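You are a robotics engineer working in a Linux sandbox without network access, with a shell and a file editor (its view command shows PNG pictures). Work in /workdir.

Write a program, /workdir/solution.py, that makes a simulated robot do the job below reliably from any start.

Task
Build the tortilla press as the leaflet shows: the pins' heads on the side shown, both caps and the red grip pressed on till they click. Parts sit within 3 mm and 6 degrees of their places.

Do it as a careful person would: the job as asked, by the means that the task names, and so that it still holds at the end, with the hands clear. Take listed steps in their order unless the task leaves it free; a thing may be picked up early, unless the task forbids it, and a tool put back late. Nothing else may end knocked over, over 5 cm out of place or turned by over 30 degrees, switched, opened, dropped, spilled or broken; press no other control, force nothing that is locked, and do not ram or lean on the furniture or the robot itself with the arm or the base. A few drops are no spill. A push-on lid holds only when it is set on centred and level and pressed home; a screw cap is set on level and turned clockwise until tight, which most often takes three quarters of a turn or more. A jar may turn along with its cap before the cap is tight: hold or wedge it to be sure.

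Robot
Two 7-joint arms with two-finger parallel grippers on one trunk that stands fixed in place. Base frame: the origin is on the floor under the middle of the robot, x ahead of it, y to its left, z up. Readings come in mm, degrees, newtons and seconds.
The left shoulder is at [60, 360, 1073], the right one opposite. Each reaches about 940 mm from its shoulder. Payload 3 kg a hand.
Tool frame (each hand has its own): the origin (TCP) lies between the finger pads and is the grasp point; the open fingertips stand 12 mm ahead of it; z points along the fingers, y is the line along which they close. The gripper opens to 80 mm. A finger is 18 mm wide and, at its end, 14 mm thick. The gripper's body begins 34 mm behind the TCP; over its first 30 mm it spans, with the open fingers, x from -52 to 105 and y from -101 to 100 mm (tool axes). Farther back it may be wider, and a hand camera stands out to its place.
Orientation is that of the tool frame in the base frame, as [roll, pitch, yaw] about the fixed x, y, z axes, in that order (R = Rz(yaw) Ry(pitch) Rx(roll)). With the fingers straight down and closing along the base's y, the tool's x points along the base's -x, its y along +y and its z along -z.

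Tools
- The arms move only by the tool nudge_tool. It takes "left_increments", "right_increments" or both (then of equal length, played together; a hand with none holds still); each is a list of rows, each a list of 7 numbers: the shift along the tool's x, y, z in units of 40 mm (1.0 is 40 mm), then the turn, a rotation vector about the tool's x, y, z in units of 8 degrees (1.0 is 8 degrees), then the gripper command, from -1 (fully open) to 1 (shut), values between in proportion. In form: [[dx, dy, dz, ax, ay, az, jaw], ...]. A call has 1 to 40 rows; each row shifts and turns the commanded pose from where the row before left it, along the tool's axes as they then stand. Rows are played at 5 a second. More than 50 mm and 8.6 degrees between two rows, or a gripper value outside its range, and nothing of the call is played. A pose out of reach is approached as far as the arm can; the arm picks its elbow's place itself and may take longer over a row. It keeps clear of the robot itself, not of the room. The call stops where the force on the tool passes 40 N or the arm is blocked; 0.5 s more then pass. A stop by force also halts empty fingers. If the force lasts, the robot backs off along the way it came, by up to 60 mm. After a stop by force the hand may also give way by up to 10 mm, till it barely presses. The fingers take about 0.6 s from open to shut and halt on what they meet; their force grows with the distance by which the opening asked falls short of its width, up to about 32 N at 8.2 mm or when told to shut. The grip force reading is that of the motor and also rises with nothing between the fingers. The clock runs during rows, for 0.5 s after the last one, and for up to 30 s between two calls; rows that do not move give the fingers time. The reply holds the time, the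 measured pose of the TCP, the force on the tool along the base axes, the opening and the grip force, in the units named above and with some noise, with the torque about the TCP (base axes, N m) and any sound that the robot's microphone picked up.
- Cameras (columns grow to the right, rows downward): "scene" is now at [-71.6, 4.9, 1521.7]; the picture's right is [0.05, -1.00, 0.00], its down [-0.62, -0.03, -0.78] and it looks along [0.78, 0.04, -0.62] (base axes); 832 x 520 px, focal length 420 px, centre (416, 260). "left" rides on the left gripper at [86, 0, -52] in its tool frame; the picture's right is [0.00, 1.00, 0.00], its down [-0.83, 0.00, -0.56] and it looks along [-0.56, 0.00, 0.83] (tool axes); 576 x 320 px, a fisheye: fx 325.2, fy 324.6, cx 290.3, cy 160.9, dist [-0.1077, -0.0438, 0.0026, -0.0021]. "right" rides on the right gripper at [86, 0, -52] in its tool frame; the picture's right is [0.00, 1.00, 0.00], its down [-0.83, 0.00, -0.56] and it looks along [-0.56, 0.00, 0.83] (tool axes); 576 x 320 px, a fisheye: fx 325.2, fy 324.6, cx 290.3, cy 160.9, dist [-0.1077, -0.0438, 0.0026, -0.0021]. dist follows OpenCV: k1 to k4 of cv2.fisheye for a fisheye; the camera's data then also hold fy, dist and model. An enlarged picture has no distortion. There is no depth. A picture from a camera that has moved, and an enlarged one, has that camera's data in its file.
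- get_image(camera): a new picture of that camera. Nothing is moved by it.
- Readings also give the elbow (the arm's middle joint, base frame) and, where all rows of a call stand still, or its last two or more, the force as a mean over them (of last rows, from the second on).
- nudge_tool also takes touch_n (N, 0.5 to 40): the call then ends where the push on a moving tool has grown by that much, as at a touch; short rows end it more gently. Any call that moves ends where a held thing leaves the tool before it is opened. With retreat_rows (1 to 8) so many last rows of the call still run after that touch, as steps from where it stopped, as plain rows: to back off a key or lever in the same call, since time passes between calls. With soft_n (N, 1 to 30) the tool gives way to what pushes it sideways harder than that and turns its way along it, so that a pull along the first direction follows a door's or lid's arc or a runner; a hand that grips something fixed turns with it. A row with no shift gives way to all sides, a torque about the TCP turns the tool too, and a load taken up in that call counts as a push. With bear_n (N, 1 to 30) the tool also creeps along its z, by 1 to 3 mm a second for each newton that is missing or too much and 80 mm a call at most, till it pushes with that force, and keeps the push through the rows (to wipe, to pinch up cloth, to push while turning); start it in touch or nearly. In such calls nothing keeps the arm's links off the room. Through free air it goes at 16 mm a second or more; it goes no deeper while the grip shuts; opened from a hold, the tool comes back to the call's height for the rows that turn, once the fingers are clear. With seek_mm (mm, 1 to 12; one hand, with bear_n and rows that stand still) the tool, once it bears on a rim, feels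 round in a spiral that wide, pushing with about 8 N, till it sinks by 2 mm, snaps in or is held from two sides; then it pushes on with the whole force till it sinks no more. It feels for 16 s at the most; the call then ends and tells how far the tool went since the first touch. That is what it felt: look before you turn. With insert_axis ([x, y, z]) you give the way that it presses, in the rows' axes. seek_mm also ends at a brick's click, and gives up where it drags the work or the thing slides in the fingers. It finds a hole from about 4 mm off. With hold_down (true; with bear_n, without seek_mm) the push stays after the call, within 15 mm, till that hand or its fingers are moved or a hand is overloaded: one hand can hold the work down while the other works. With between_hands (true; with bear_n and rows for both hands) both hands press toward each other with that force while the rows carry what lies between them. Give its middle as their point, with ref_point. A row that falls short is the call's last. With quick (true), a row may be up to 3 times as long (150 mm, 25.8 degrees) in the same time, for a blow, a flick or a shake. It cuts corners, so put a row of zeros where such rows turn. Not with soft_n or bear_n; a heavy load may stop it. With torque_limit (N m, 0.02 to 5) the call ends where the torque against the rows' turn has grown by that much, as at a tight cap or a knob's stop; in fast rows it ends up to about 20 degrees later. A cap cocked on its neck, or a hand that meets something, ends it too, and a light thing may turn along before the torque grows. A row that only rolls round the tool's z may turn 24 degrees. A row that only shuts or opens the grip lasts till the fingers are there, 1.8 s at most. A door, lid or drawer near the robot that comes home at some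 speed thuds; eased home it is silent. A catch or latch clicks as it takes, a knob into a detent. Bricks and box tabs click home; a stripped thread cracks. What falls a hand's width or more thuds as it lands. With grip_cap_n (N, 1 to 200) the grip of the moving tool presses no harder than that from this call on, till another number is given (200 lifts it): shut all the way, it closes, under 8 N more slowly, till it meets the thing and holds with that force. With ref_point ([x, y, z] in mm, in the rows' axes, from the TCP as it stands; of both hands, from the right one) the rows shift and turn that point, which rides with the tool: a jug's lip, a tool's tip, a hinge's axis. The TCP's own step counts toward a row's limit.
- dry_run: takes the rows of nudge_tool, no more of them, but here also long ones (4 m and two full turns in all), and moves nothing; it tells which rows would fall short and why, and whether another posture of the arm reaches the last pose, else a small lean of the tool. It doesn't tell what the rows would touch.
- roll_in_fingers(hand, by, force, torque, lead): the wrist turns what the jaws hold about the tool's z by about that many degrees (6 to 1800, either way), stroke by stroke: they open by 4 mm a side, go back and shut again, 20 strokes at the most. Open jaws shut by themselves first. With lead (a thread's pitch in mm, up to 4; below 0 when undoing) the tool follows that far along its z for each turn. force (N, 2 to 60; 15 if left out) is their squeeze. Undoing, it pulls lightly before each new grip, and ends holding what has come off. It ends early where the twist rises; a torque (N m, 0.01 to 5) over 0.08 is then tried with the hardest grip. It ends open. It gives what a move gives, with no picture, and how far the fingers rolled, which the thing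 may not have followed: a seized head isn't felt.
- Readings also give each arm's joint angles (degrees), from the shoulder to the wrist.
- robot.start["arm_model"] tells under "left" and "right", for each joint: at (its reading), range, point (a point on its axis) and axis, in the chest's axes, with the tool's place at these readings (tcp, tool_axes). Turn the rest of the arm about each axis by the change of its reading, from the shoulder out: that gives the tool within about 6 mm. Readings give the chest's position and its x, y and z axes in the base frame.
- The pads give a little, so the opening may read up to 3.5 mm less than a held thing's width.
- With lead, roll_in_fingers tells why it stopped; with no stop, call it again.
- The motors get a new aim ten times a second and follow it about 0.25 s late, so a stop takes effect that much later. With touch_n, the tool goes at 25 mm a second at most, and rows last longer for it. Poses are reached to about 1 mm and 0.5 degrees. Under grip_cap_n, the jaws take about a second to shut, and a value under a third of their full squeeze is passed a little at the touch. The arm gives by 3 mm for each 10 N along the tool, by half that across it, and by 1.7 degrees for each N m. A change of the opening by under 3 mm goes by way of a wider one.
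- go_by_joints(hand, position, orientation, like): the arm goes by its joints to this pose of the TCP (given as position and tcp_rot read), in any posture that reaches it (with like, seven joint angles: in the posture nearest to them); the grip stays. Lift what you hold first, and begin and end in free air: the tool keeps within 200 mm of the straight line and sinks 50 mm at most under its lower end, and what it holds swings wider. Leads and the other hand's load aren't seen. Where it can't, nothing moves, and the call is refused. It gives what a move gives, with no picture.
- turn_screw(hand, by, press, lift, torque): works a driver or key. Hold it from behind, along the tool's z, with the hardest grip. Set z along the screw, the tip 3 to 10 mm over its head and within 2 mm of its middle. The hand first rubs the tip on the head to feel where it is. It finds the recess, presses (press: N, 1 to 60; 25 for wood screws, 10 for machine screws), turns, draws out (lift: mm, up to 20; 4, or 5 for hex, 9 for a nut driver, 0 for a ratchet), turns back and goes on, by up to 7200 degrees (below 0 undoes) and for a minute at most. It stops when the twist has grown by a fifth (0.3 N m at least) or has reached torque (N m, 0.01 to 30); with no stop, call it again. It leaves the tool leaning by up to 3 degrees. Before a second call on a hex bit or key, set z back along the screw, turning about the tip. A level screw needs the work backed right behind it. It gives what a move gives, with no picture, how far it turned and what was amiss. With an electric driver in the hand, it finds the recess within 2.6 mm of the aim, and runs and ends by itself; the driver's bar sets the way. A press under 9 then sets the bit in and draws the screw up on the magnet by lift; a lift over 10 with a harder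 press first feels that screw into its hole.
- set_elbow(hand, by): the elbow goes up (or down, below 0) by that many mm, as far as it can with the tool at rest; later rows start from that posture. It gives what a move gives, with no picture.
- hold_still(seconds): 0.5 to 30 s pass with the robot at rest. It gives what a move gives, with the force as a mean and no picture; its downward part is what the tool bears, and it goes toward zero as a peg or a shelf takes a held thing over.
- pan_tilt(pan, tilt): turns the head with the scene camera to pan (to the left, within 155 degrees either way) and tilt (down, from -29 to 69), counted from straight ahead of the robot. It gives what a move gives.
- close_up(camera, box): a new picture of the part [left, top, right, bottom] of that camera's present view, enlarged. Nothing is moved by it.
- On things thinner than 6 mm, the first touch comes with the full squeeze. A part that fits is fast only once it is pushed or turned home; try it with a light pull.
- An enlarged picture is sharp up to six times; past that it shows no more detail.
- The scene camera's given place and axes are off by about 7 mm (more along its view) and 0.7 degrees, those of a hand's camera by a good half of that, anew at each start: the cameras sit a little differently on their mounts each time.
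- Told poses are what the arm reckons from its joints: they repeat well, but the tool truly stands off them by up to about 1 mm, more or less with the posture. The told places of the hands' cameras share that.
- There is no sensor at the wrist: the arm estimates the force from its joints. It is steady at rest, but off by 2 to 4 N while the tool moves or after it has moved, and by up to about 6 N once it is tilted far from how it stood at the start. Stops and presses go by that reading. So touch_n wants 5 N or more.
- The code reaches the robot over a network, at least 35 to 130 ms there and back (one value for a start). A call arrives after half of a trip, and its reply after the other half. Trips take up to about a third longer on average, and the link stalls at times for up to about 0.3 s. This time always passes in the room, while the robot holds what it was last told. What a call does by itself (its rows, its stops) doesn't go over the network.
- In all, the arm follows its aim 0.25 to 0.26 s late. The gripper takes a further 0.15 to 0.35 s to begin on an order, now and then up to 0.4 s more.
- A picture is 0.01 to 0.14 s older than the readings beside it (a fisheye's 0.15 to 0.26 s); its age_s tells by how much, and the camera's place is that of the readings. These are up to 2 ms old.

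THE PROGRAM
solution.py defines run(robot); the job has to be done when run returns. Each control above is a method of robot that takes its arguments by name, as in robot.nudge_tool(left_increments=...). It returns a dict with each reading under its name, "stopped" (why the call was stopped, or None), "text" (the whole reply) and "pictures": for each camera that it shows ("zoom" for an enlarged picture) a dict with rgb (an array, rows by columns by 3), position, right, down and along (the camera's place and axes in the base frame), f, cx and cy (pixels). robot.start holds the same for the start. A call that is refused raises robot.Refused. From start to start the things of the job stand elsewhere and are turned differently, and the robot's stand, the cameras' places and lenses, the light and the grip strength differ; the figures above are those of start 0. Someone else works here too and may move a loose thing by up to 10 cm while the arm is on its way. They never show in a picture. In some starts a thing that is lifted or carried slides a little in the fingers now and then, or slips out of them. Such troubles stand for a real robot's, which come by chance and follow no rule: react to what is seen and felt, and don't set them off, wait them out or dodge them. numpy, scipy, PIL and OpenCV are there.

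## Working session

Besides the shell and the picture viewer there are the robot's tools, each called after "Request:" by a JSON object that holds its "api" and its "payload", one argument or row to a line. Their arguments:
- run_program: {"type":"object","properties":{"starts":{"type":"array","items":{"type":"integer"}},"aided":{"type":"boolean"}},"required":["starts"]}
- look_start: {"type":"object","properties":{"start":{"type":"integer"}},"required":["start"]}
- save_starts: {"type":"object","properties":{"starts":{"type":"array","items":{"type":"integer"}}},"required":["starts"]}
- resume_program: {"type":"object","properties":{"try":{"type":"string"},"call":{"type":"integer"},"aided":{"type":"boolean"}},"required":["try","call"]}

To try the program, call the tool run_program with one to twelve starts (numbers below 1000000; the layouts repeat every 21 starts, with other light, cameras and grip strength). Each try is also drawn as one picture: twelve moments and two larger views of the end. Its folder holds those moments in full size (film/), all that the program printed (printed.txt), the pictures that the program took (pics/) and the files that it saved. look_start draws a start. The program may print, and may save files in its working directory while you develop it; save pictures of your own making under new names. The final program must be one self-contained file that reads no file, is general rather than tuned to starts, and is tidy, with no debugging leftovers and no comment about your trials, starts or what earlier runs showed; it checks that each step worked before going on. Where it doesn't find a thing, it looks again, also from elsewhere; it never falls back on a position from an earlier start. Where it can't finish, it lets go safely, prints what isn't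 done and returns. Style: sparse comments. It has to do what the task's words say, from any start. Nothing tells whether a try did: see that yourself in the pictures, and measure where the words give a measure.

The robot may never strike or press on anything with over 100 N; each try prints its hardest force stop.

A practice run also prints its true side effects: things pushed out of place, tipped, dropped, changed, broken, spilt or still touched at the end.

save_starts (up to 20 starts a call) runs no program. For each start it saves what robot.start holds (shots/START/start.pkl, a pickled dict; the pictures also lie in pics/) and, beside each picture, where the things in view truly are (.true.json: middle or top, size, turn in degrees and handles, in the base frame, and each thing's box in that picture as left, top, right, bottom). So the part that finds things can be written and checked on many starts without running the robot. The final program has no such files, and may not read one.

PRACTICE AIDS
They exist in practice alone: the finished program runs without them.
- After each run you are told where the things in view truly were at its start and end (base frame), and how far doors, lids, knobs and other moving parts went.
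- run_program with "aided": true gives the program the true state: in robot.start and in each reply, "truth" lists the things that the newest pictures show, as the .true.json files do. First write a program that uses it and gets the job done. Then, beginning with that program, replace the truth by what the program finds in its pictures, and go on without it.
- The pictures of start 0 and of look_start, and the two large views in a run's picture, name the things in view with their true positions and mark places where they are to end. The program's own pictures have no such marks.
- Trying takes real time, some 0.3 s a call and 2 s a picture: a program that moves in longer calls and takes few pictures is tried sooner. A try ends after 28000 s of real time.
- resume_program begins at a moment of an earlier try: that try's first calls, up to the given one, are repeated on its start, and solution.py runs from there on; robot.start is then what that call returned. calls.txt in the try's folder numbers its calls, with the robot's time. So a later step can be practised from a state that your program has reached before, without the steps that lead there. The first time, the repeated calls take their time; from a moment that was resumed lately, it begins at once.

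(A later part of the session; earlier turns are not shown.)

```bash
cd /workdir && cat src/f_job.py
```

```text
# ---------------------------------------------------------------- looking at parts and moving them about

class Worker:
    def __init__(self, robot):
        self.body, self.room = Body(robot), Room()
        self.plan, self.base = Planner(self.room), self.room.base
        self.left, self.right = self.body.arms
        self.ready = False

    def travel(self, arm, goal, then=None):
        first, joints, rest = self.plan.way(arm, goal, 22 if arm.load else 36, goal if then is None else then)
        if first:
            self.body.follow(arm, first)
        if joints is not None:
            self.body.swing_elbow(arm, joints)
        self.body.follow(arm, rest or [goal])
        self.check_load(arm)

    def check_load(self, arm):
        if arm.load and arm.opening < 0.7 * arm.width - 2:
            thing, arm.load = arm.load, None
            thing.carrier = thing.local = None
            raise Setback(f'the {thing.kind} has slipped out of the hand')

    def park(self, arm):
        goal = PARKING[arm.sign]
        if apart(arm.pose, goal)[0] > 20:
            self.travel(arm, goal)
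        joints = arm.posture(goal)
        if norm(arm.elbow(joints) - arm.elbow(arm.joints)) > 90:
            self.body.swing_elbow(arm, joints)

    def first_look(self, attempt):
        body, room = self.body, self.room
        for thing in room.things:
            thing.local = None
        for arm in body.arms:
            arm.asked = 80
        body.play({arm: arm.leg(arm.pose, PARKING[arm.sign], 36) for arm in body.arms}, 1)
        pan, tilt = HEAD_POSES[attempt % len(HEAD_POSES)]
        body.call('pan_tilt', pan=pan, tilt=tilt)
        for arm in body.arms:
            body.calibrate(arm)
        shot = body.panorama(750)
        room.find_counter(shot)
        for thing in (room.leaflet, self.base):
            if not room.find(shot, thing, 10):
                raise Setback(f'the {thing.kind} is not in view')
        seen = self.base.pose
        self.base.pose = level(*seen[:2, 3], room.top, yaw_of(seen))
        self.locate(self.base, slack=3)
        room.top = self.base.pose[2, 3]
        body.scene_error = room.register(shot, seen)
        shot.pose = shot.pose @ body.scene_error
        room.find_counter(shot)
        room.find(shot, room.leaflet, 2)
        room.survey(shot)
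        self.ready = True

    def overview(self):
        for arm in self.body.arms:
            self.park(arm)
        self.room.survey(self.body.panorama(self.room.front + 230))

    def look_about(self, kind):
        """Looks along the counter with the hands' cameras for a part that the head does not see."""
        room = self.room
        thing = next(t for t in room.things if t.kind == kind and t.local is None)
        for y in np.arange(room.right + 110, 750, 190):
            arm, middle = self.left if y > 50 else self.right, np.array([room.front + 170, y, room.top])
            if (goal := self.plan.viewpoint(arm, middle, 340)) is not None:
                self.park(self.body.other(arm))
                arm.asked = 80
                self.travel(arm, goal)
                if room.find(self.body.shoot(arm, middle + grid([-190, 190], [-170, 170], [0])), thing, 1, True):
                    return thing
        raise Setback(f'no {kind} is to be seen')

    def inspect(self, arm, thing, reach, slack=0.7):
        """Finds a loose thing near where it was, with the camera of a hand."""
        T = thing.pose
        shot = self.body.shoot(arm, apply(T, thing.shape.corners + np.sign(thing.shape.corners) * reach))
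        guesses = [T, T @ frame(R=rot(Z * 180))] if thing.kind in ('cap', 'grip') and reach > 8 else [T]
        T, merit = max((self.room.match(shot, thing, g, reach, reach, slack) for g in guesses), key=lambda m: m[1])
        if merit < 0.5:
            self.room.misses.append((thing.kind, thing.pose[:3, 3]))
            raise Setback(f'the {thing.kind} is not where it was')
        if thing.shape.radius > 100:
            ends = apply(T, thing.shape.centre + np.outer([-0.85, 0.85], X * thing.shape.hi[0]))
            details = [self.body.shoot(arm, cube(end, 36), 260) for end in ends if arm.sees(end)]
            T = self.room.settle([shot] + details, thing, T, 1.5, slack)[0]
        thing.pose = T
        if thing in self.room.on_rest():
            self.room.rest.pose = self.room.rest_under(thing)
        return shot

    def locate(self, thing, reach=25, slack=0.7, arm=None):
        """Takes a hand's camera to a loose thing to find it more exactly."""
        arm = arm or (self.left if thing.pose[1, 3] > 0 else self.right)
        self.park(self.body.other(arm))
        goal = self.plan.viewpoint(arm, apply(thing.pose, thing.shape.centre) - (18, 0, 10), 260)
        if goal is None:
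            raise Setback(f'the {thing.kind} is out of reach')
        arm.asked = 80
        self.travel(arm, goal)
        return self.inspect(arm, thing, reach, slack)

    def refit(self, shot, thing, sigmas, reach=2.5):
        """Adjusts the pose of a thing of the press in a picture that may show only a part of it."""
        T, support = fit([shot], thing.shape, thing.pose, sigmas, reach, self.base.pose[:3, :3],
                         cover=self.room.cover(thing))
        if support > 0.5:
            thing.pose = T
        return support > 0.5

    def way_out(self, thing):
        """The shift that frees a part: along its seat if it is in one, else up."""
        local = inv(self.base.pose) @ thing.pose
        for seat, (home, way, distance) in SEATS.items():
            offset = (home - local)[:3, 3]
            if seat.endswith(thing.kind) and norm(np.cross(offset, way)) < 5 and -5 < offset @ way < distance - 6:
                return self.base.pose[:3, :3] @ way * (offset @ way - distance)
        return np.zeros(3)

    def seize(self, arm, thing, usable):
        """Closes a hand on a thing and gives the grasp; None if a closer look leaves no usable one."""
        body = self.body
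        self.park(body.other(arm))
        arm.asked = 80
        grasp = self.plan.grasp(arm, thing, usable)
        for share, reach in ((1, 14), (0.4, 5)):
            if grasp:
                self.travel(arm, self.plan.within_reach(arm, backed(grasp.tool, grasp.back * share)), grasp.tool)
                self.inspect(arm, thing, reach)
                grasp = self.plan.grasp(arm, thing, usable)
        if not grasp:
            return None
        body.set_jaws(arm, grasp.opening)
        if apart(arm.pose, backed(grasp.tool, 26))[0] > 8:
            self.travel(arm, backed(grasp.tool, 26), grasp.tool)
        body.trim(arm, backed(grasp.tool, 26), 0.9)
        if body.feel(arm, grasp.tool, 8, 3):
            raise Setback(f'the fingers met something on their way to the {thing.kind}')
        body.trim(arm, grasp.tool, 0.9)
        body.shut(arm)
        if not grasp.width - 6 < arm.opening < grasp.width + 2.5:
            raise Setback(f'the fingers did not close on the {thing.kind}')
        return grasp

    def pick(self, arm, thing, usable):
        if grasp := self.seize(arm, thing, usable):
            thing.attach(arm)
            thing.local = shifted(thing.local, -Y * apply(thing.local, inv(grasp.held)[:3, 3])[1])
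            arm.load, arm.width = thing, grasp.width
            self.lift(arm)
        return bool(grasp)

    def lift(self, arm):
        out = self.way_out(arm.load)
        self.body.go(arm, shifted(arm.pose, out if out.any() else Z * 22), 6)
        self.check_load(arm)

    def let_go(self, arm, carrier=None, back=60):
        if thing := arm.load:
            thing.attach(carrier)
        arm.load = None
        self.body.set_jaws(arm, min(80, arm.opening + 12))
        self.body.go(arm, self.plan.within_reach(arm, backed(arm.pose, back)), 10)

    def put_down(self, arm, places):
        thing = arm.load
        self.look_in_hand(arm, [self.body.shoot(arm, apply(thing.pose, thing.shape.corners * 1.3))])
        neat = ((self.plan.setting_down(arm, thing, thing.local, arm.width, place), place) for place in places)
        anyhow = ((self.plan.dropping(arm, place), None) for place in places[::8])
        tool, place = next((way for way in itertools.chain(neat, anyhow) if way[0] is not None), (None, None))
        if tool is None:
            raise Setback(f'there is no place to put the {thing.kind} down')
        self.travel(arm, shifted(tool, Z * 16))
        self.body.feel(arm, shifted(tool, -Z * 1.5), 6, 1.2)
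        self.check_load(arm)
        self.let_go(arm, back=40)
        thing.pose = place
        if place is None:
            raise Setback(f'the {thing.kind} could not be put down level')

    def free_hands(self):
        """Puts down what the hands hold and takes them away from the counter."""
        for arm in sorted(self.body.arms, key=lambda a: a.load is not None):
            with contextlib.suppress(Setback):
                self.check_load(arm)
                if arm.load:
                    self.lift(arm)
                    self.put_down(arm, list(itertools.islice(self.plan.places(arm.load, arm.pose[:3, 3]), 300)))
            with contextlib.suppress(Setback):
                if arm.load:
                    self.body.feel(arm, shifted(arm.pose, Z * (self.room.top + 12 - arm.pose[2, 3])), 6, 2)
                if arm.load or arm.pose[2, 3] < self.room.top + 160:
                    self.let_go(arm)
            self.park(arm)

    def look_in_hand(self, arm, shots):
        """Finds how the part lies between the fingers; it may have slid or swung in them."""
        thing, axes, middle = arm.load, arm.pose[:3, :3], arm.pose[:3, 3]
        shape, cover = thing.shape, self.room.cover(thing)
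        rolls = [thing.pose @ frame(R=rot(X * shape.period * k / 3)) for k in (0, 1, -1)] if shape.period else [thing.pose]
        guesses = [turned(T, axes[:, 1] * a, middle) for T in rolls for a in spread(16, 1.5 if shape.radius > 100 else 4)]
        slides = grid(spread(9, 1.3), [0], spread(9, 1.3)) @ axes.T
        starts = [thing.pose] + [T for _, T in search(shots[0], shape, guesses, slides, 1.3, cover, 2)]
        play = (2, 0.4, 1.5, 1.5 if shape.period else 0.02, 1, 0.4)
        found = [fit(shots, shape, T, play, 2, axes, pivot=middle, cover=cover) for T in starts]
        T, support = max(found, key=lambda f: f[1] + 0.1 * (f is found[0]))
        if support > 0.45:
            thing.pose = T
        return support > 0.45

    def slide_base(self, yaw, wanted_y):
        """Drags the base by a pair of its posts to the front of the counter, and turns it to a yaw."""
        body, base = self.body, self.base
        for _ in range(6):
            paths = list(itertools.islice(self.plan.slides(yaw, np.clip(base.pose[1, 3], wanted_y, wanted_y + 35)), 3))
            if paths and apart(paths[0][-1], base.pose)[0] < 18 and abs(wrap(yaw - yaw_of(base.pose))) < 7:
                return
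            drags = [(self.plan.drag(body.arms, path), len(path)) for path in paths]
            if not any(drag[3] for drag, _ in drags):
                raise Setback('there is no way to slide the base')
            arm, hold, opening, path = next((drag for drag, whole in drags if len(drag[3]) > min(whole - 1, 12)),
                                            max((drag for drag, _ in drags), key=lambda drag: len(drag[3])))
            self.park(body.other(arm))
            arm.asked = 80
            self.travel(arm, backed(base.pose @ hold, 75), base.pose @ hold)
            self.inspect(arm, base, 10)
            body.trim(arm, backed(base.pose @ hold, 50), 1)
            if body.feel(arm, base.pose @ hold, 8):
                raise Setback('the fingers met something on their way to the base')
            body.shut(arm, opening)
            if arm.opening < 26:
                raise Setback('the fingers did not close on the base')
            stopped = body.play({arm: [T @ hold for T in path]}, 2, touch_n=28)
            T = arm.pose @ inv(hold)
            base.pose = level(*T[:2, 3], base.pose[2, 3], yaw_of(T))
            self.let_go(arm)
            if stopped and 'left the tool' not in stopped:
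                raise Setback('the base met something')
            self.locate(base, arm=arm)


# ---------------------------------------------------------------- the job

class Builder(Worker):
    def __init__(self, robot):
        super().__init__(robot)
        self.fitted, self.rest_drawn = {}, False

    def fetch(self, arms, seat):
        """Gets a part for a seat into one of these hands."""
        kind = seat.split()[-1]
        parts = [t for t in self.room.known(*self.fitted.values()) if t.kind == kind] or [self.look_about(kind)]
        parts.sort(key=lambda t: not self.way_out(t).any())
        remedies = [self.locate, self.make_room]
        for _ in range(6):
            options = [(arm, thing, self.plan.good_for(arm, thing, seat)) for thing in parts for arm in arms]
            for option in options:
                if self.plan.grasp(*option) and self.pick(*option):
                    return option[0]
            if not self.bring_nearer(options):
                if not remedies:
                    break
                remedies.pop(0)(parts[0])
        raise Setback(f'there is no way to bring the {kind} to its place')

    def bring_nearer(self, options):
        """Moves a part to where a hand gets a usable grasp on it; tells whether there was a way to try."""
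        for giver, (taker, thing, usable) in itertools.product((self.right, self.left), options):
            if (place := self.plan.relay(giver, taker, thing, usable)) is not None:
                if self.pick(giver, thing, lambda g: self.plan.setting_down(giver, thing, g.held, g.width, place) is not None):
                    self.put_down(giver, [place])
                return True
        return False

    def make_room(self, thing):
        """Draws the rest nearer for a pin that is too far, or slides the base away from a part that is too near it."""
        (_, y, z), yaw = thing.pose[:3, 3], yaw_of(self.base.pose)
        if thing in self.room.on_rest() and not self.rest_drawn:
            self.draw_rest(self.right)
        elif abs(y - self.base.pose[1, 3]) < 185 and z < self.room.top + 32:
            self.slide_base(yaw - wrap(yaw, 180), y + (200 if y < self.base.pose[1, 3] else -235))

    def draw_rest(self, arm):
        """The rest is no part of the press, so it is moved once only, and by less than 5 cm."""
        rest, pins = self.room.rest, self.room.on_rest()
        if self.seize(arm, rest, bool):
            self.rest_drawn, start = True, arm.pose
            self.body.feel(arm, shifted(start, unit((arm.hubs[0] - rest.pose[:3, 3]) * [1, 1, 0]) * 41), 12, 4)
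            for thing in (rest, *pins):
                thing.pose = shifted(thing.pose, (arm.pose - start)[:3, 3] * [1, 1, 0])
            self.let_go(arm)

    def footing(self, seat):
        """The pose of the base as the part that this seat is on has it."""
        if seat not in UNDER:
            return self.base.pose
        T = self.fitted[UNDER[seat]].pose
        flips = [np.eye(3)] + FLIPS.get(UNDER[seat], [])
        return max((T @ frame(R=flip) @ inv(SEATS[UNDER[seat]][0]) for flip in flips), key=lambda T: T[2, 2])

    def sight(self, arm, seat):
        """Measures the held part against the press, from the hand and from the head."""
        thing, base = arm.load, self.base
        home = base.pose @ SEATS[seat][0]
        around = np.vstack([apply(thing.pose, thing.shape.corners), cube(home[:3, 3], 60)])
        near = self.body.shoot(arm, around)
        seen = thing.kind != 'plate' and self.refit(near, base, BASE_PLAY)
        if seat in UNDER:
            self.refit(near, self.fitted[UNDER[seat]], (0.7, 1.5, 0.3, 0.1, 0.1, 0.8))
        far = self.body.shoot_scene(np.vstack([around, apply(base.pose, base.shape.corners)]))
        T, support = fit([far], base.shape, base.pose, (3, 3, 0.3, 0.1, 0.1, 0.2), 3, far.pose[:3, :3],
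                         cover=self.room.cover(base))
        shots = [near] if near.f > 450 else [self.body.shoot(arm, apply(thing.pose, thing.shape.corners * 1.3), 300), near]
        if support > 0.5 and apart(T, base.pose)[0] < 7:
            far.pose = base.pose @ inv(T) @ far.pose
            shots.append(far)
        elif not seen:
            raise Setback('the base is not where it was')
        if not self.look_in_hand(arm, shots):
            raise Setback(f'the {thing.kind} is not seen in the hand')

    def aim(self, arm, seat):
        """The pose of the hand when the part that it holds is home."""
        tool = self.plan.seating(arm, arm.load, arm.load.local, arm.width, seat, self.footing(seat))
        if tool is None:
            raise Setback(f'the {arm.load.kind} is held badly')
        return shifted(tool, self.base.pose[:3, 0] * AIM_OFF.get(seat, 0))

    def line_up(self, arm, seat):
        """Brings the held part in line with its seat; gives the hand's pose at home and the way in."""
        _, way, distance = SEATS[seat]
        for look in range(5):
            self.check_load(arm)
            tool, inward = self.aim(arm, seat), self.footing(seat)[:3, :3] @ way
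            staged = shifted(tool, -inward * (distance + (0 if look else 8)))
            error = (staged - arm.pose)[:3, 3]
            settled = look and norm(np.cross(error, inward)) < 1.5 and apart(staged, arm.pose)[1] < 1
            if look == 0:
                self.travel(arm, staged, tool)
            else:
                self.body.trim(arm, staged)
            if settled or look == 4:
                return tool, inward
            self.sight(arm, seat)

    def slide_in(self, arm, seat, depth, enough):
        """Slides the held part to a depth from home; where it catches, it is drawn back and tried a little aside."""
        for offset in ((0, 0), (0, 0), (0, 1.4), (0, -1.4), (1.3, 0), (-1.3, 0), (0, 2.8), (0, -2.8)):
            tool, inward = self.line_up(arm, seat)
            start = arm.pose
            tool = shifted(tool, offset[0] * tool[:3, 1] + offset[1] * np.cross(inward, tool[:3, 1]))
            if any(offset):
                self.body.trim(arm, shifted(tool, -inward * SEATS[seat][2]))
            self.body.feel(arm, shifted(tool, inward * depth), 8, 1.5)
            self.check_load(arm)
            if (arm.pose - tool)[:3, 3] @ inward > enough:
                return tool, inward
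            self.body.go(arm, start, 5)
        if seat == 'high pin':
            self.fitted.pop('lever').attach(None)
        raise Setback(f'the {seat} does not go in')

    def press(self, arm, seat, helper=None):
        """Pushes the held part on, against the other hand if there is one, till it clicks."""
        body, clicks = self.body, self.body.clicks
        tool, inward = self.slide_in(arm, seat, -3, -5.5)
        idle, post = arm.force, helper and helper.pose
        if body.clicks == clicks:
            body.feel(arm, shifted(tool, inward), 7, 0.5)
        for _ in range(24):
            self.check_load(arm)
            beyond, push = (arm.pose - tool)[:3, 3] @ inward, (idle - arm.force) @ inward
            if body.clicks > clicks or beyond > 6 or push > 25:
                break
            steps = {arm: [shifted(arm.pose, inward * 0.7)]}
            if helper:
                steps[helper] = [shifted(helper.pose, -inward * np.clip((helper.pose - post)[:3, 3] @ inward, 0, 1))]
            if body.play(steps):
                break
        eased = np.clip((idle - arm.force) @ inward * 0.15, 0, 3)
        body.play({hand: [shifted(hand.pose, inward * eased * side)] for hand, side in ((arm, -1), (helper, 1)) if hand})
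        if body.clicks <= clicks:
            raise Setback(f'the {seat} did not click')

    def straighten(self, arm, seat):
        """Swings the plate or the lever into line with the base, by the part that has just been put on it."""
        aside = (inv(self.base.pose) @ arm.load.pose)[1, 3]
        if abs(aside) > 0.8:
            play = np.sign(aside) * (0.9 if seat == 'block' else 0.3)
            self.body.feel(arm, shifted(arm.pose, Z * 0.5 - self.base.pose[:3, 1] * (aside + play)), 7, 0.7)
            under, hinge = self.fitted[UNDER[seat]], SEATS['low pin' if seat == 'block' else 'high pin'][0][:3, 3]
            under.local = turned(under.local, -Z * np.degrees(aside / (SEATS[seat][0][0, 3] - hinge[0])), hinge)

    def butt_lever(self, arm):
        """Brings the lever's hole in line with the posts' by touching the stop behind them."""
        along, aimed = self.base.pose[:3, 0], shifted(arm.pose, -self.base.pose[:3, 0] * AIM_OFF['lever'])
        touched = self.body.feel(arm, shifted(aimed, along * 6 + Z * 0.5), 6, 0.6)
        self.body.go(arm, shifted(arm.pose, -along * 1.8) if touched else aimed)
        arm.load.pose = shifted(arm.load.pose, along * (SEATS['lever'][0] - inv(self.base.pose) @ arm.load.pose)[0, 3])

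    def measure(self, shot, thing, seat):
        """Finds a part on the press; tells whether it is seen in its seat. A pin may still stand out."""
        shape, (home, way, _) = thing.shape, SEATS[seat]
        if thing.kind == 'pin':
            guesses = [thing.pose @ frame(R=rot(X * a)) for a in (0, 20, 40)]
            shifts = np.outer(np.arange(-30, 8, 1.2), self.base.pose[:3, :3] @ way)
            thing.pose = search(shot, shape, guesses, shifts, 1.2, self.room.cover(thing), 1)[0][1]
        spin = 10 * abs(way) if shape.period else np.zeros(3)
        seen = self.refit(shot, thing, (2, 3, 0.5, *(1.5 + spin)), 3)
        offset, angle = self.error(thing, seat)
        if thing.kind == 'pin':
            offset = np.cross(offset, way)
        return seen and norm(offset) < 4 and angle < 5

    def error(self, thing, seat):
        """How a part's middle lies from its place, and how far the part is turned."""
        home, T = SEATS[seat][0], thing.local
        offset = apply(T, thing.shape.centre) - apply(home, thing.shape.centre)
        if thing.shape.period:
            return offset, norm(swing(T[:3, 0], home[:3, 0]))
        return offset, min(apart(T @ frame(R=flip), home)[1] for flip in [np.eye(3)] + FLIPS.get(thing.kind, []))

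    def leave(self, arm, seat):
        """Lets go of a part and looks whether it is in its seat, if need be also from higher up."""
        thing, clicks = arm.load, self.body.clicks
        self.let_go(arm, self.base, 130 if thing.shape.radius > 100 else 70)
        left_at = thing.local
        for look in range(2):
            if look:
                self.locate(self.base, arm=arm)
            pose, corners = thing.pose, thing.shape.corners
            shot = self.body.shoot(arm, apply(pose, corners * 1.2 + np.sign(corners) * 25))
            self.refit(shot, self.base, BASE_PLAY)
            thing.pose = pose
            if self.measure(shot, thing, seat) and self.body.clicks == clicks:
                if not thing.shape.period:
                    upright = turned(thing.local, swing(thing.local[:3, 2], np.sign(thing.local[2, 2]) * Z))
                    thing.local = shifted(upright, Z * (SEATS[seat][0] - upright)[2, 3])
                self.fitted[seat] = thing
                return
            thing.local = left_at
        thing.attach(None)
        raise Setback(f'the {seat} is not in its place')

    def bring_base_round(self, first):
        """The base is to stand in reach, with its low posts toward the robot and room for a hand beside the lever."""
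        room, (x, y), yaw = self.room, self.base.pose[:2, 3], yaw_of(self.base.pose)
        if first or abs(x - room.front - BERTH) > 30 or abs(yaw) > 14 or not -140 < y < 215:
            beside = [t.pose[1, 3] + 192 for t in room.known() if t.kind in ('lever', 'grip') and t.carrier is None]
            self.slide_base(0, min(max([0, *beside]), 175))

    def fit_plate(self):
        plate, yaw = self.room.plate, yaw_of(self.base.pose)
        if plate.local is not None and not self.plan.grasp(self.left, plate, self.plan.good_for(self.left, plate, 'plate')):
            self.slide_base(yaw - wrap(yaw, 180), self.base.pose[1, 3])
        self.fit_loose([self.left, self.right], 'plate')

    def fit_loose(self, arms, seat):
        arm = self.fetch(arms, seat)
        self.slide_in(arm, seat, *((-2.5, -7) if arm.load.kind == 'pin' else (1.5, -2.5)))
        if seat in UNDER:
            self.straighten(arm, seat)
        if seat == 'lever':
            self.butt_lever(arm)
        self.leave(arm, seat)

    def back_pin(self, arm, seat):
        """Pushes a pin home with the shut fingers of a hand and keeps them there."""
        body, pin = self.body, self.fitted[seat]
        out = Y * (12 + max(0, -self.error(pin, seat)[0][1]))
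        head = apply(SEATS[seat][0], X * -48.5)
        holds = [frame(head - R @ (-8, 0, 11), R) for R in (pointing(-90, 30, lean) for lean in (15, 25, 5, 35))]
        hold = next((h for h in holds if self.plan.fits(arm, self.base.pose @ shifted(h, -out), [0])), None)
        if hold is None:
            raise Setback('the head of the pin is out of reach')
        arm.asked = 80
        self.travel(arm, backed(self.base.pose @ shifted(hold, -out), 60))
        self.refit(body.shoot(arm, cube(apply(self.base.pose, head), 70)), self.base, (2, 2, 0.6, 0.1, 0.1, 0.5))
        body.set_jaws(arm, 0)
        before = self.base.pose @ shifted(hold, -out)
        body.trim(arm, backed(before, 25))
        if body.feel(arm, before, 8, 2):
            raise Setback('the fingers met something on their way to the pin')
        body.feel(arm, self.base.pose @ shifted(hold, Y), 6, 0.7)
        if (inv(self.base.pose) @ arm.pose - hold)[1, 3] < -7:
            raise Setback('the pin does not go home')
        pin.local = shifted(pin.local, -Y * self.error(pin, seat)[0][1])

    def fit_cap(self, seat):
        arm, helper, across = self.fetch([self.left], seat), self.right, self.base.pose[:3, 1]
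        self.travel(arm, shifted(self.aim(arm, seat), across * 50))
        self.back_pin(helper, seat.replace('cap', 'pin'))
        self.press(arm, seat, helper)
        self.body.go(helper, backed(shifted(helper.pose, -across * 8), 40), 6)
        self.park(helper)
        self.leave(arm, seat)

    def fit_grip(self):
        arm = self.fetch([self.right, self.left], 'grip')
        self.press(arm, 'grip')
        self.straighten(arm, 'grip')
        self.leave(arm, 'grip')

    def step(self, seat):
        if seat == 'plate':
            return self.fit_plate()
        self.bring_base_round(seat == 'low pin')
        if seat == 'grip':
            return self.fit_grip()
        if seat.endswith('cap'):
            return self.fit_cap(seat)
        self.fit_loose([self.left, self.right] if seat == 'block' else [self.right, self.left], seat)

    def review(self):
        """Looks over the press; a loose part that has left its seat counts as not fitted."""
        shot, errors = self.locate(self.base), {}
        for seat, thing in list(self.fitted.items()):
            believed = thing.local
            if self.measure(shot, thing, seat):
                offset, angle = self.error(thing, seat)
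                errors[seat] = norm(offset), angle
            if seat not in errors or thing.kind != 'pin':
                thing.local = believed
        last = next(reversed(self.fitted), 'grip')
        if last not in errors and not last.endswith(('cap', 'grip')):
            self.fitted.pop(last).attach(None)
        return errors

    def build(self):
        setbacks = in_a_row = 0
        while len(self.fitted) < len(SEATS) and setbacks < 30 and in_a_row < 7:
            try:
                if not self.ready:
                    self.first_look(setbacks)
                elif in_a_row:
                    self.free_hands()
                    self.overview()
                    self.review()
                self.step(next(seat for seat in SEATS if seat not in self.fitted))
                in_a_row = 0
            except Setback as setback:
                print(f'Setback: {setback}.')
                setbacks, in_a_row = setbacks + 1, in_a_row + 1
            self.plan.bend = 50 - 7 * np.clip(in_a_row - 1, 0, 2)
        self.finish()

    def finish(self):
        missing = [seat for seat in SEATS if seat not in self.fitted]
        if not missing:
            with contextlib.suppress(Setback):
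                for seat, (distance, angle) in self.review().items():
                    print(f'The {seat} is {distance:.1f} mm and {angle:.1f} degrees from its place.')
        if self.ready:
            with contextlib.suppress(Setback):
                self.free_hands()
        print(f'Not fitted: {", ".join(missing)}.' if missing else 'The press is built.')


def run(robot):
    Builder(robot).build()
```

```bash
cd /workdir && cat src/c_room.py src/d_arm.py
```

```text
# ---------------------------------------------------------------- the counter and what lies on it

COUNTER_HEIGHT, COUNTER_DEPTH = 915, 480
TINTS = {'base': 'brown', 'plate': 'brown', 'block': 'teal', 'lever': 'beech', 'grip': 'red', 'rest': 'beech',
         'cap': 'brass', 'pin': 'steel'}
PIN_SLOTS = [frame((0, y, 14.7)) for y in (-28, 28)]


def stances(kind):
    """The ways in which a part can lie on a level face; the usual one comes first."""
    usual = frame((0, 0, SHAPES[kind].height))
    return {'pin': [frame((0, 0, 7.4), rot(Y * 4))],
            'cap': [usual, frame((0, 0, 10), rot(Y * 90)), frame((0, 0, 10), rot(Y * -90))],
            'block': [usual, frame((0, 0, 20), rot(Y * 90)), frame((0, 0, 28), rot(X * 90))],
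            'lever': [usual, frame((0, 0, 16), rot(X * 90))]}.get(kind, [usual])


def camera_pose(picture):
    axes = Rotation.from_matrix(np.c_[picture['right'], picture['down'], picture['along']]).as_matrix()
    return frame(picture['position'], axes)


class Room:
    """What is known of the counter and the things on it."""

    def __init__(self):
        kinds = ['leaflet', 'base', 'plate', 'block', 'lever', 'grip', 'rest', 'cap', 'cap', 'pin', 'pin']
        self.things = [Thing(kind) for kind in kinds]
        self.leaflet, self.base, self.plate, self.block, self.lever, self.grip, self.rest = self.things[:7]
        self.top, self.front, self.right = COUNTER_HEIGHT, None, None
        self.misses = []

    def known(self, *but):
        return [t for t in self.things if t.local is not None and t not in but]

    def others(self, thing):
        return [t for t in self.known(thing) if t.carrier is not thing]

    def floor_at(self, x, y):
        """The height of what lies under a point: the counter, the base or the plate on it."""
        slabs = [t for t in (self.base, self.plate) if t.local is not None
                 and t.shape.solids[0].distance(apply(inv(t.pose), [[x, y, t.pose[2, 3] + 10]]))[0] < 0]
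        return max([self.top] + [t.pose[2, 3] + t.shape.solids[0].hi[2] for t in slabs])

    def cover(self, thing, riders_only=False):
        """What may hide a thing, for any pose that it is tried in."""
        def shapes(T):
            return [(t.shape, T @ t.local if t.carrier is thing else t.pose) for t in self.known(thing)
                    if t.carrier is thing or not riders_only]
        return shapes

    def find_counter(self, shot):
        """The front edge is the long line that has the widest blank stretch behind it; it ends at the right corner."""
        xs, ys = np.arange(330, 1000, 2.0), np.arange(550, -800, -2.0)
        strength = cv2.dilate(edge_maps(shot.from_above(shot.rgb, xs, ys, self.top))[4], np.ones((3, 1)))
        rows, columns = np.indices(strength.shape, np.float32)
        sheared = np.array([shot.sample(strength, np.dstack([columns, rows + slope * ys / 2]))
                            for slope in np.linspace(-0.06, 0.06, 31)])
        lines = np.percentile(sheared[..., ys > -300], 25, axis=2)
        marked = np.r_[np.flatnonzero(lines.max(0) > 0.25), len(xs)]
        if len(marked) < 2 or np.diff(marked).max() < 100:
            raise Setback('the edge of the counter is not in view')
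        last = marked[np.diff(marked).argmax()]
        near = slice(max(last - 5, 0), last + 1)
        slope, row = np.unravel_index(sheared[:, near][..., ys > -300].mean(2).argmax(), lines[:, near].shape)
        line = sheared[slope, near][row]
        self.front, self.right = xs[near][row], ys[np.where(ys > -200, 0, line - 0.2).cumsum().argmax()]

    def settle(self, shots, thing, T, reach, slack=1.0):
        """Fits the pose of a thing that lies on something; slack is how well its height is known."""
        tilt = 2.5 if thing.kind == 'pin' else 0.3
        return fit(shots, thing.shape, T, (10, 10, slack, tilt, tilt, 5), reach, cover=self.cover(thing))

    def match(self, shot, thing, guess, reach, turn, slack=1.0):
        """The best pose near a guess, and a merit from 0 to 1."""
        shape = thing.shape
        step = max(min(shape.radius / 9, 4.5) * (1 if reach > 12 else 0.6), 1.5 / shot.scale(guess[None, :3, 3]))
        yaws = spread(turn, min(np.degrees(1.3 * step / shape.radius), 8))
        shifts = grid(spread(reach, step), spread(reach, step), [0])
        found = search(shot, shape, [turned(guess, Z * a) for a in yaws], shifts, step,
                       self.cover(thing, turn > 20))
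        best = guess, 0
        for score, T in found:
            if score > 0.8 * found[0][0]:
                T, support = self.settle([shot], thing, T, step, slack)
                best = max(best, (T, np.sqrt(score * support)), key=lambda b: b[1])
        return best

    def spots(self, shot, thing, z, count=4):
        """Where the picture has the colour of a thing, apart from the things that are accounted for."""
        free = np.ones(shot.rgb.shape[:2], np.float32)
        for other in self.others(thing):
            for solid in other.shape.solids:
                outline = cv2.convexHull(shot.project(apply(other.pose, solid.edges[:, 0])).astype(np.int32))
                if solid.colour in (None, TINTS[thing.kind]) or thing.kind == 'pin':
                    cv2.fillConvexPoly(free, outline, 0)
        xs, ys = self.front + np.arange(0, COUNTER_DEPTH, 2.0), self.right + np.arange(0, 1300, 2.0)
        view = shot.from_above(shot.rgb, xs, ys, z)
        heat = likeness(chroma(view) - shot.grey, TINTS[thing.kind])
        heat *= shot.from_above(cv2.erode(free, np.ones((7, 7)), borderValue=0), xs, ys, z)
        edgy = np.max(edge_maps(view), 0)
        heat *= edgy if thing.kind == 'pin' else np.minimum(cv2.GaussianBlur(edgy, (0, 0), 12) * 25, 1)
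        heat = cv2.GaussianBlur(heat, (0, 0), thing.shape.radius / 5, borderType=cv2.BORDER_CONSTANT)
        for _ in range(count):
            i, j = np.unravel_index(heat.argmax(), heat.shape)
            yield xs[i], ys[j]
            cv2.circle(heat, (int(j), int(i)), int(thing.shape.radius / 2.5 + 4), 0, -1)

    def is_free(self, thing, T):
        if apply(T, thing.shape.centre)[0] > self.front + COUNTER_DEPTH:
            return False
        return all(t.shape.distance(apply(inv(t.pose) @ T, thing.shape.skin)).min() > -7
                   and norm(t.pose[:3, 3] - T[:3, 3]) > 16 for t in self.others(thing))

    def guesses(self, shot, thing):
        """Poses to start from when a thing could be anywhere, each with how far to shift and turn it."""
        if thing.kind == 'leaflet':
            for y in range(0, 800, 160):
                yield level(self.front + 285, y, self.top), 90, 4
            return
        if thing.kind == 'pin' and self.rest.local is not None:
            for slot in PIN_SLOTS:
                yield self.rest.pose @ slot, 6, 4
        for stance in stances(thing.kind):
            height = apply(stance, thing.shape.centre)[2] if thing.shape.radius < 100 else 25
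            for x, y in self.spots(shot, thing, self.top + height):
                yield level(x, y, self.top) @ stance, 0.35 * thing.shape.radius + 9, 180
        if thing.kind in ('cap', 'pin', 'block', 'grip'):
            for slab, stance in itertools.product((self.plate, self.base), stances(thing.kind)):
                if slab.local is not None:
                    z = slab.pose[2, 3] + slab.shape.solids[0].hi[2]
                    for x, y in self.spots(shot, thing, z + stance[2, 3]):
                        if abs(self.floor_at(x, y) - z) < 1:
                            yield level(x, y, z) @ stance, 0.35 * thing.shape.radius + 9, 180

    def find(self, shot, thing, slack, close=False):
        """Looks for a thing all over a picture; from afar, not where a closer look has missed it twice."""
        best, before = (None, 0.45), thing.local
        misses = np.reshape([p for kind, p in self.misses if kind == thing.kind and not close], (-1, 3))
        thing.local = None
        if thing is self.rest and not any(t.kind == 'pin' for t in self.known()):
            thing.shape = SHAPES['full rest']
        for guess, reach, turn in self.guesses(shot, thing):
            T, merit = self.match(shot, thing, guess, reach, turn, slack)
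            if merit > best[1] and self.is_free(thing, T) and (norm(misses - T[:3, 3], axis=1) < 10).sum() < 2:
                best = T, merit
            if best[1] > (0.55 if thing.kind == 'pin' else 0.68):
                break
        thing.shape = SHAPES[thing.kind]
        thing.local = before if best[0] is None and thing in (self.base, self.leaflet) else best[0]
        return best[0] is not None

    def survey(self, shot, slack=0.25):
        """Confirms where the loose things were, and looks all over the counter for those that are not there."""
        loose = [t for t in self.things if t.carrier is None]
        lost = [t for t in loose if t.local is None]
        for thing in [t for t in loose if t not in lost]:
            T, merit = self.match(shot, thing, thing.pose, 8, 3, slack)
            if merit < 0.52 or sum(k == thing.kind and norm(p - T[:3, 3]) < 10 for k, p in self.misses) > 1:
                lost.append(thing)
            elif apart(T, thing.pose)[0] > 8:
                thing.pose = T
        for thing in lost:
            if thing not in (self.base, self.leaflet):
                thing.local = None
        for thing in sorted(lost, key=self.things.index):
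            self.find(shot, thing, slack)

    def rest_under(self, pin):
        """The pose of the rest as a pin in one of its slots has it; None if the pin lies elsewhere."""
        poses = (level(*pin.pose[:2, 3], self.top + slot[2, 3], yaw_of(pin.pose)) @ inv(slot) for slot in PIN_SLOTS)
        return next((T for T in poses if self.rest.local is not None and max(apart(T, self.rest.pose)) < 10), None)

    def on_rest(self):
        return [t for t in self.known() if t.kind == 'pin' and self.rest_under(t) is not None]

    def register(self, shot, seen):
        """The error in the pose of the scene camera, from where its picture puts the base and where that truly is."""
        T, support = fit([shot], self.base.shape, seen, (6, 6, 9, 0.6, 0.6, 0.6), 2, shot.pose[:3, :3],
                         self.base.pose, shot.pose[:3, 3], self.cover(self.base))
        return inv(shot.pose) @ self.base.pose @ inv(T) @ shot.pose


# ---------------------------------------------------------------- the arms and cameras

MOUNT = frame((86.1, 0, -51.6), Rotation.from_matrix([[0, -0.827, -0.5622], [1, 0, 0], [0, -0.5622, 0.827]]).as_matrix())
DOWN = np.diag([1.0, -1, -1])


def hull_points(x0, x1, y0, y1, z0, z1, step, padding):
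    points = grid(*[np.linspace(a, b, int(np.ceil((b - a) / step)) + 1) for a, b in ((x0, x1), (y0, y1), (z0, z1))])
    points = points[((points == points.min(0)) | (points == points.max(0))).any(1)]
    return np.c_[points, np.full(len(points), padding)]


# Boxes round the hand in the tool frame, each with a spacing for points on it and the room that these are to keep.
HAND_BOXES = [(-22, 22, -101, 101, -60, -34, 9, 2), (-32, 32, -101, 101, -100, -60, 16, 4),
              (-52, -30, -17, 17, -90, -34, 9, 2), (74, 111, -14, 14, -85, -48, 9, 4),
              (32, 74, -9, 9, -110, -68, 12, 3), (-50, 50, -50, 50, -280, -100, 30, 8)]
FINGER_BOXES = [(-9, 9, 0, 14, -6, 9, 4, 0.7), (-6, 6, 0, 13, 11, 12, 4, 0.7),
                (-10, 10, 10, 21, -14, -13, 5, 1), (-10, 10, 13, 27, -33, -21, 6, 1)]
PALM, FINGER = (np.vstack([hull_points(*box) for box in boxes]) for boxes in (HAND_BOXES, FINGER_BOXES))
HAND, KNUCKLE = (Shape([Solid(rect(*box[:4]), 2, *box[4:6]) for box in HAND_BOXES[:n]], step=50) for n in (6, 1))


def hand_points(opening):
    finger = FINGER + [0, opening / 2, 0, 0]
    return np.vstack([PALM, finger, finger * [1, -1, 1, 1]])


def pointing(heading, tilt=0, lean=0):
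    """Fingers down with the camera toward a heading; tilt lowers the camera, lean turns about the heading."""
    return rot(Z * heading) @ rot(X * lean) @ rot(Y * tilt) @ DOWN


HEAD_POSES = [(7, 36), (0, 40), (13, 33)]
PARKING = {1: frame((400, 480, 1270), pointing(180)), -1: frame((400, -275, 1270), pointing(180))}


class Arm:
    """One arm: its readings, its kinematics and its camera."""

    def __init__(self, side, start):
        self.side, self.sign = side, 1 if side == 'left' else -1
        model, chest = start['arm_model'][side], frame(start['chest position'], np.array(start['chest axes']).T)
        self.zero, self.limits = np.array(model['at']), np.array(model['range'])
        self.hubs, self.axes = apply(chest, model['point']), unit(np.array(model['axis']) @ chest[:3, :3].T)
        self.tool = chest @ frame(model['tcp'], Rotation.from_matrix(np.array(model['tool_axes']).T).as_matrix())
        self.roll_sense = np.sign(self.axes[6] @ self.tool[:3, 2])
        self.lens = start['pictures'][side]
        self.mount, self.grey = MOUNT, grey_of(self.lens['rgb'])
        self.size = np.array(self.lens['rgb'].shape[1::-1])
        self.asked, self.load, self.width = 80, None, None
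        self.read(start)

    def read(self, reply):
        def value(name):
            return np.array(reply[f'{self.side}_{name}'], float)
        self.pose = frame(value('position'), Rotation.from_euler('xyz', value('tcp_rot'), degrees=True).as_matrix())
        self.joints, self.force = value('joint angles'), value('contact_force')
        self.opening = float(value('gripper_width'))

    def forward(self, joints):
        turns = rot(self.axes * (joints - self.zero)[:, None])
        R, p, axes, hubs = np.eye(3), np.zeros(3), np.zeros((7, 3)), np.zeros((7, 3))
        for i in range(7):
            axes[i], hubs[i] = R @ self.axes[i], R @ self.hubs[i] + p
            R = R @ turns[i]
            p = hubs[i] - R @ self.hubs[i]
        return frame(p, R) @ self.tool, axes, hubs

    def correction(self, joints, goal, swivel=None):
        """The least change of the joints toward a pose, and how far off it is; swivel is for the third joint."""
        T, axes, hubs = self.forward(joints)
        pull, twist = (0, 0) if swivel is None else (50, np.radians(swivel - joints[2]))
        error = np.r_[goal[:3, 3] - T[:3, 3], 200 * np.radians(turn_of(goal @ inv(T))), pull * twist]
        J = np.vstack([np.cross(axes, T[:3, 3] - hubs).T, 200 * axes.T, pull * np.eye(7)[2]])
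        step = np.degrees(np.linalg.solve(J.T @ J + 20 * np.eye(7), J.T @ error))
        return step * min(1, 25 / (abs(step).max() + 1e-9)), norm(error)

    def spare(self, joints):
        return np.minimum(joints - self.limits[:, 0], self.limits[:, 1] - joints).min()

    def posture(self, goal, inward=0):
        """Joint angles for a pose, with the elbow up or swung inward by some degrees; None if it is out of reach."""
        out = goal[:3, 3] - self.hubs[0]
        if norm(out) > 920:
            return None
        joints = np.array([-self.sign * np.degrees(np.arctan2(out[1], out[0])), 25, 0, 80, 0, 90, 0])
        joints[6] = self.roll_sense * turn_of(inv(self.forward(joints)[0]) @ goal)[2]
        for _ in range(16):
            step, error = self.correction(joints, goal, -inward)
            if error < 1:
                joints[6] = wrap(joints[6] - self.limits[6].mean()) + self.limits[6].mean()
                return joints if self.spare(joints) > 9 and joints[3] > 36 else None
            joints = joints + step
            joints[3] = max(joints[3], 30)
        return None

    def track(self, joints, path):
        """The postures that the arm takes along a path."""
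        postures = []
        for T in path:
            for _ in range(3):
                joints = joints + self.correction(joints, T)[0]
            postures.append(joints)
        return postures

    def elbow(self, joints):
        return self.forward(joints)[2][3]

    def links(self, joints):
        """Balls round the elbow and the forearm."""
        _, axes, hubs = self.forward(joints)
        along = hubs[4] + np.outer(np.linspace(0, 1, 6), axes[4] * (axes[4] @ (hubs[3] - hubs[4])))
        return np.c_[np.vstack([along, hubs[3] + 55 * axes[3], hubs[3] - 55 * axes[3]]), np.full(8, 60)]

    def leg(self, start, end, stride, like=None):
        """Poses along a straight line; a long roll goes the way round that the wrist allows in the end posture."""
        tip = swing(start[:3, 2], end[:3, 2])
        roll = turn_of(start[:3, :3].T @ rot(-tip) @ end[:3, :3])[2]
        like = self.posture(end) if like is None and abs(roll) > 20 else like
        if like is not None:
            a = self.posture(start) if apart(start, self.pose)[1] > 5 else None
            wanted = self.roll_sense * (like - (self.joints if a is None else a))[6]
            roll = wanted + wrap(roll - wanted)
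        shift = end[:3, 3] - start[:3, 3]
        n = int(max(1, np.ceil(max(norm(shift) / stride, np.hypot(norm(tip), roll) / 7))))
        shares = np.cumsum([0.4] + [1] * n + [0.4]) / (n + 0.8) if n > 2 else np.arange(1, n + 1) / n
        return [frame(start[:3, 3] + s * shift, rot(s * tip) @ start[:3, :3] @ rot(Z * s * roll)) for s in shares]

    def rows(self, poses):
        steps = [inv(a) @ b for a, b in zip([self.pose] + poses, poses)]
        return [[*map(float, s[:3, 3] / 40), *map(float, turn_of(s) / 8), 1 - self.asked / 40] for s in steps]

    def pixels(self, points):
        """Where points lie in the fisheye picture."""
        lens, q = self.lens, apply(inv(self.pose @ self.mount), points)
        angle = np.minimum(np.arctan2(norm(q[:, :2], axis=1), q[:, 2]), 1.1)
        radius = angle * (1 + sum(k * angle ** (2 * i + 2) for i, k in enumerate(lens['dist'])))
        return unit(q[:, :2]) * radius[:, None] * [lens['f'], lens['fy']] + [lens['cx'], lens['cy']]

    def sees(self, point):
        return np.all(abs(self.pixels([point]) - self.size / 2) < self.size / 2)

    def box(self, points, widest):
        """The part of the picture that holds these points."""
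        pixels = self.pixels(points)
        lo, hi = np.clip(pixels.min(0) - 6, 0, self.size), np.clip(pixels.max(0) + 6, 0, self.size)
        half = np.minimum(np.clip((hi - lo).max(), 90, widest), self.size) / 2
        middle = np.clip((lo + hi) / 2, half, self.size - half)
        return [int(v) for v in np.r_[middle - half, middle + half]]


class Body:
    """The calls to the robot."""

    def __init__(self, robot):
        self.robot = robot
        self.left, self.right = self.arms = [Arm(side, robot.start) for side in ('left', 'right')]
        self.scene, self.scene_error, self.clicks = robot.start['pictures']['scene'], np.eye(4), 0

    def other(self, arm):
        return self.left if arm is self.right else self.right

    def call(self, name, **arguments):
        try:
            reply = getattr(self.robot, name)(**arguments)
        except self.robot.Refused as refusal:
            raise Setback(f'{name} was refused: {refusal}') from None
        if 'left_position' in reply:
            for arm in self.arms:
                arm.read(reply)
        heard = reply['text'].partition('heard:')[2].partition('\n')[0]
        self.clicks += ('snap' in heard or 'click' in heard) - ('pop' in heard)
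        return reply

    def play(self, paths, pause=0, **options):
        """Plays a path for each arm given; tells why it was stopped, if it was."""
        length = max(map(len, paths.values())) + pause
        rows = {arm: arm.rows(path + (path[-1:] or [arm.pose]) * (length - len(path))) for arm, path in paths.items()}
        for first in range(0, length, 40):
            chunk = {f'{arm.side}_increments': rows[arm][first:first + 40] for arm in rows}
            if stopped := self.call('nudge_tool', **chunk, **options)['stopped']:
                return stopped
        return None

    def follow(self, arm, path):
        stopped = self.play({arm: path}, 1)
        distance, angle = apart(arm.pose, path[-1])
        if stopped or distance > 12 or angle > 4:
            raise Setback(f'the {arm.side} hand did not get to its place ({stopped})')

    def go(self, arm, goal, stride=25):
        self.follow(arm, arm.leg(arm.pose, goal, stride))

    def trim(self, arm, goal, within=0.6):
        for _ in range(3):
            if np.all(np.array(apart(arm.pose, goal)) < (within, 0.7 * within)):
                break
            self.go(arm, goal, 10)

    def feel(self, arm, goal, force=8, stride=5):
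        """Goes straight toward a pose and stops at a touch; tells whether it touched."""
        return bool(self.play({arm: arm.leg(arm.pose, goal, stride)}, touch_n=force))

    def swing_elbow(self, arm, joints):
        """Takes another posture with the hand in the same pose."""
        turn = Rotation.from_matrix(arm.pose[:3, :3]).as_euler('xyz', degrees=True)
        self.call('go_by_joints', hand=arm.side, position=arm.pose[:3, 3].tolist(), orientation=turn.tolist(),
                  like=joints.tolist())

    def set_jaws(self, arm, opening):
        arm.asked = float(opening)
        self.play({arm: []}, 3)

    def shut(self, arm, opening=0):
        """Closes the fingers gently, then squeezes."""
        arm.asked = float(opening)
        self.play({arm: []}, 1, grip_cap_n=12)
        self.play({arm: []}, 3, grip_cap_n=200)

    def zoom(self, camera, box):
        return self.call('close_up', camera=camera, box=box)['pictures']['zoom']

    def shoot(self, arm, points, widest=np.inf):
        picture = self.zoom(arm.side, arm.box(points, widest))
        return Shot(picture['rgb'], picture['f'], (picture['cx'] - 0.5, picture['cy'] - 0.5), arm.pose @ arm.mount,
                    arm.grey, [(finger_shape(arm.opening), arm.pose), (KNUCKLE, arm.pose)])

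    def shoot_scene(self, points):
        whole, size = self.scene, np.array(self.scene['rgb'].shape[1::-1])
        q = apply(inv(camera_pose(whole) @ self.scene_error), points)
        pixels = whole['f'] * q[:, :2] / q[:, 2:] + [whole['cx'], whole['cy']]
        half = size * np.clip(((np.ptp(pixels, axis=0) + 8) / size).max(), 1 / 6, 1) / 2
        middle = np.clip((pixels.min(0) + pixels.max(0)) / 2, half, size - half)
        picture = self.zoom('scene', [int(v) for v in np.r_[middle - half, middle + half]])
        hands = [(shape, arm.pose) for arm in self.arms for shape in (HAND, finger_shape(arm.opening))]
        return Shot(picture['rgb'], picture['f'], (picture['cx'] - 0.5, picture['cy'] - 0.5),
                    camera_pose(picture) @ self.scene_error, grey_of(whole['rgb']), hands)

    def calibrate(self, arm):
        """Finds how the camera sits on the hand from where it sees the finger pads."""
        best = 0
        for opening in (80, 68, 56):
            if opening != arm.asked:
                self.set_jaws(arm, opening)
            fingers = finger_shape(arm.opening)
            shot = self.shoot(arm, apply(arm.pose, grid([-14, 14], [-1, 1], [-6, 12]) * [1, arm.opening / 2 + 22, 1]))
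            shot.pose, shot.screen = MOUNT, []
            (_, T), = search(shot, fingers, [np.eye(4)], grid(*[spread(11, 1)] * 3), 1)
            T, support = fit([shot], fingers, T, (4, 4, 4, 0.4, 0.3, 0.4), 1, prior=np.eye(4))
            if support > best:
                best, arm.mount = support, inv(T) @ MOUNT
            if best > 0.75:
                break

    def panorama(self, ahead):
        """The scene picture with enlarged tiles set in along the counter."""
        self.scene = whole = self.call('get_image', camera='scene')['pictures']['scene']
        height, width = whole['rgb'].shape[:2]
        rgb = cv2.resize(whole['rgb'], None, fx=3, fy=3, interpolation=cv2.INTER_CUBIC).astype(np.float32)
        f, centre, pose = 3 * whole['f'], 3 * np.array([whole['cx'], whole['cy']]) - 0.5, camera_pose(whole)
        for left, y in ((24, 650), (264, 100), (504, -400)):
            q = apply(inv(pose), [ahead, y, COUNTER_HEIGHT + 20])
            top = int(np.clip(whole['cy'] + whole['f'] * q[1] / q[2] - 85, 0, height - 170))
            tile = self.zoom('scene', [left, top, left + 272, top + 170])
            scale = f / tile['f']
            warp = np.c_[scale * np.eye(2), centre - scale * (np.array([tile['cx'], tile['cy']]) - 0.5)]
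            fade = np.pad(np.ones(np.array(tile['rgb'].shape[:2]) - 40, np.float32), 20, 'linear_ramp')
            fade, tile = (cv2.warpAffine(image, warp, (3 * width, 3 * height)) for image in (fade, tile['rgb']))
            gain = np.median((rgb[fade > 0.99][::9] + 1) / (tile[fade > 0.99][::9] + 1.0), 0)
            rgb += fade[..., None] * (tile * gain.astype(np.float32) - rgb)
        return Shot(np.clip(rgb, 0, 255).astype(np.uint8), f, centre, pose @ self.scene_error, grey_of(whole['rgb']))
```

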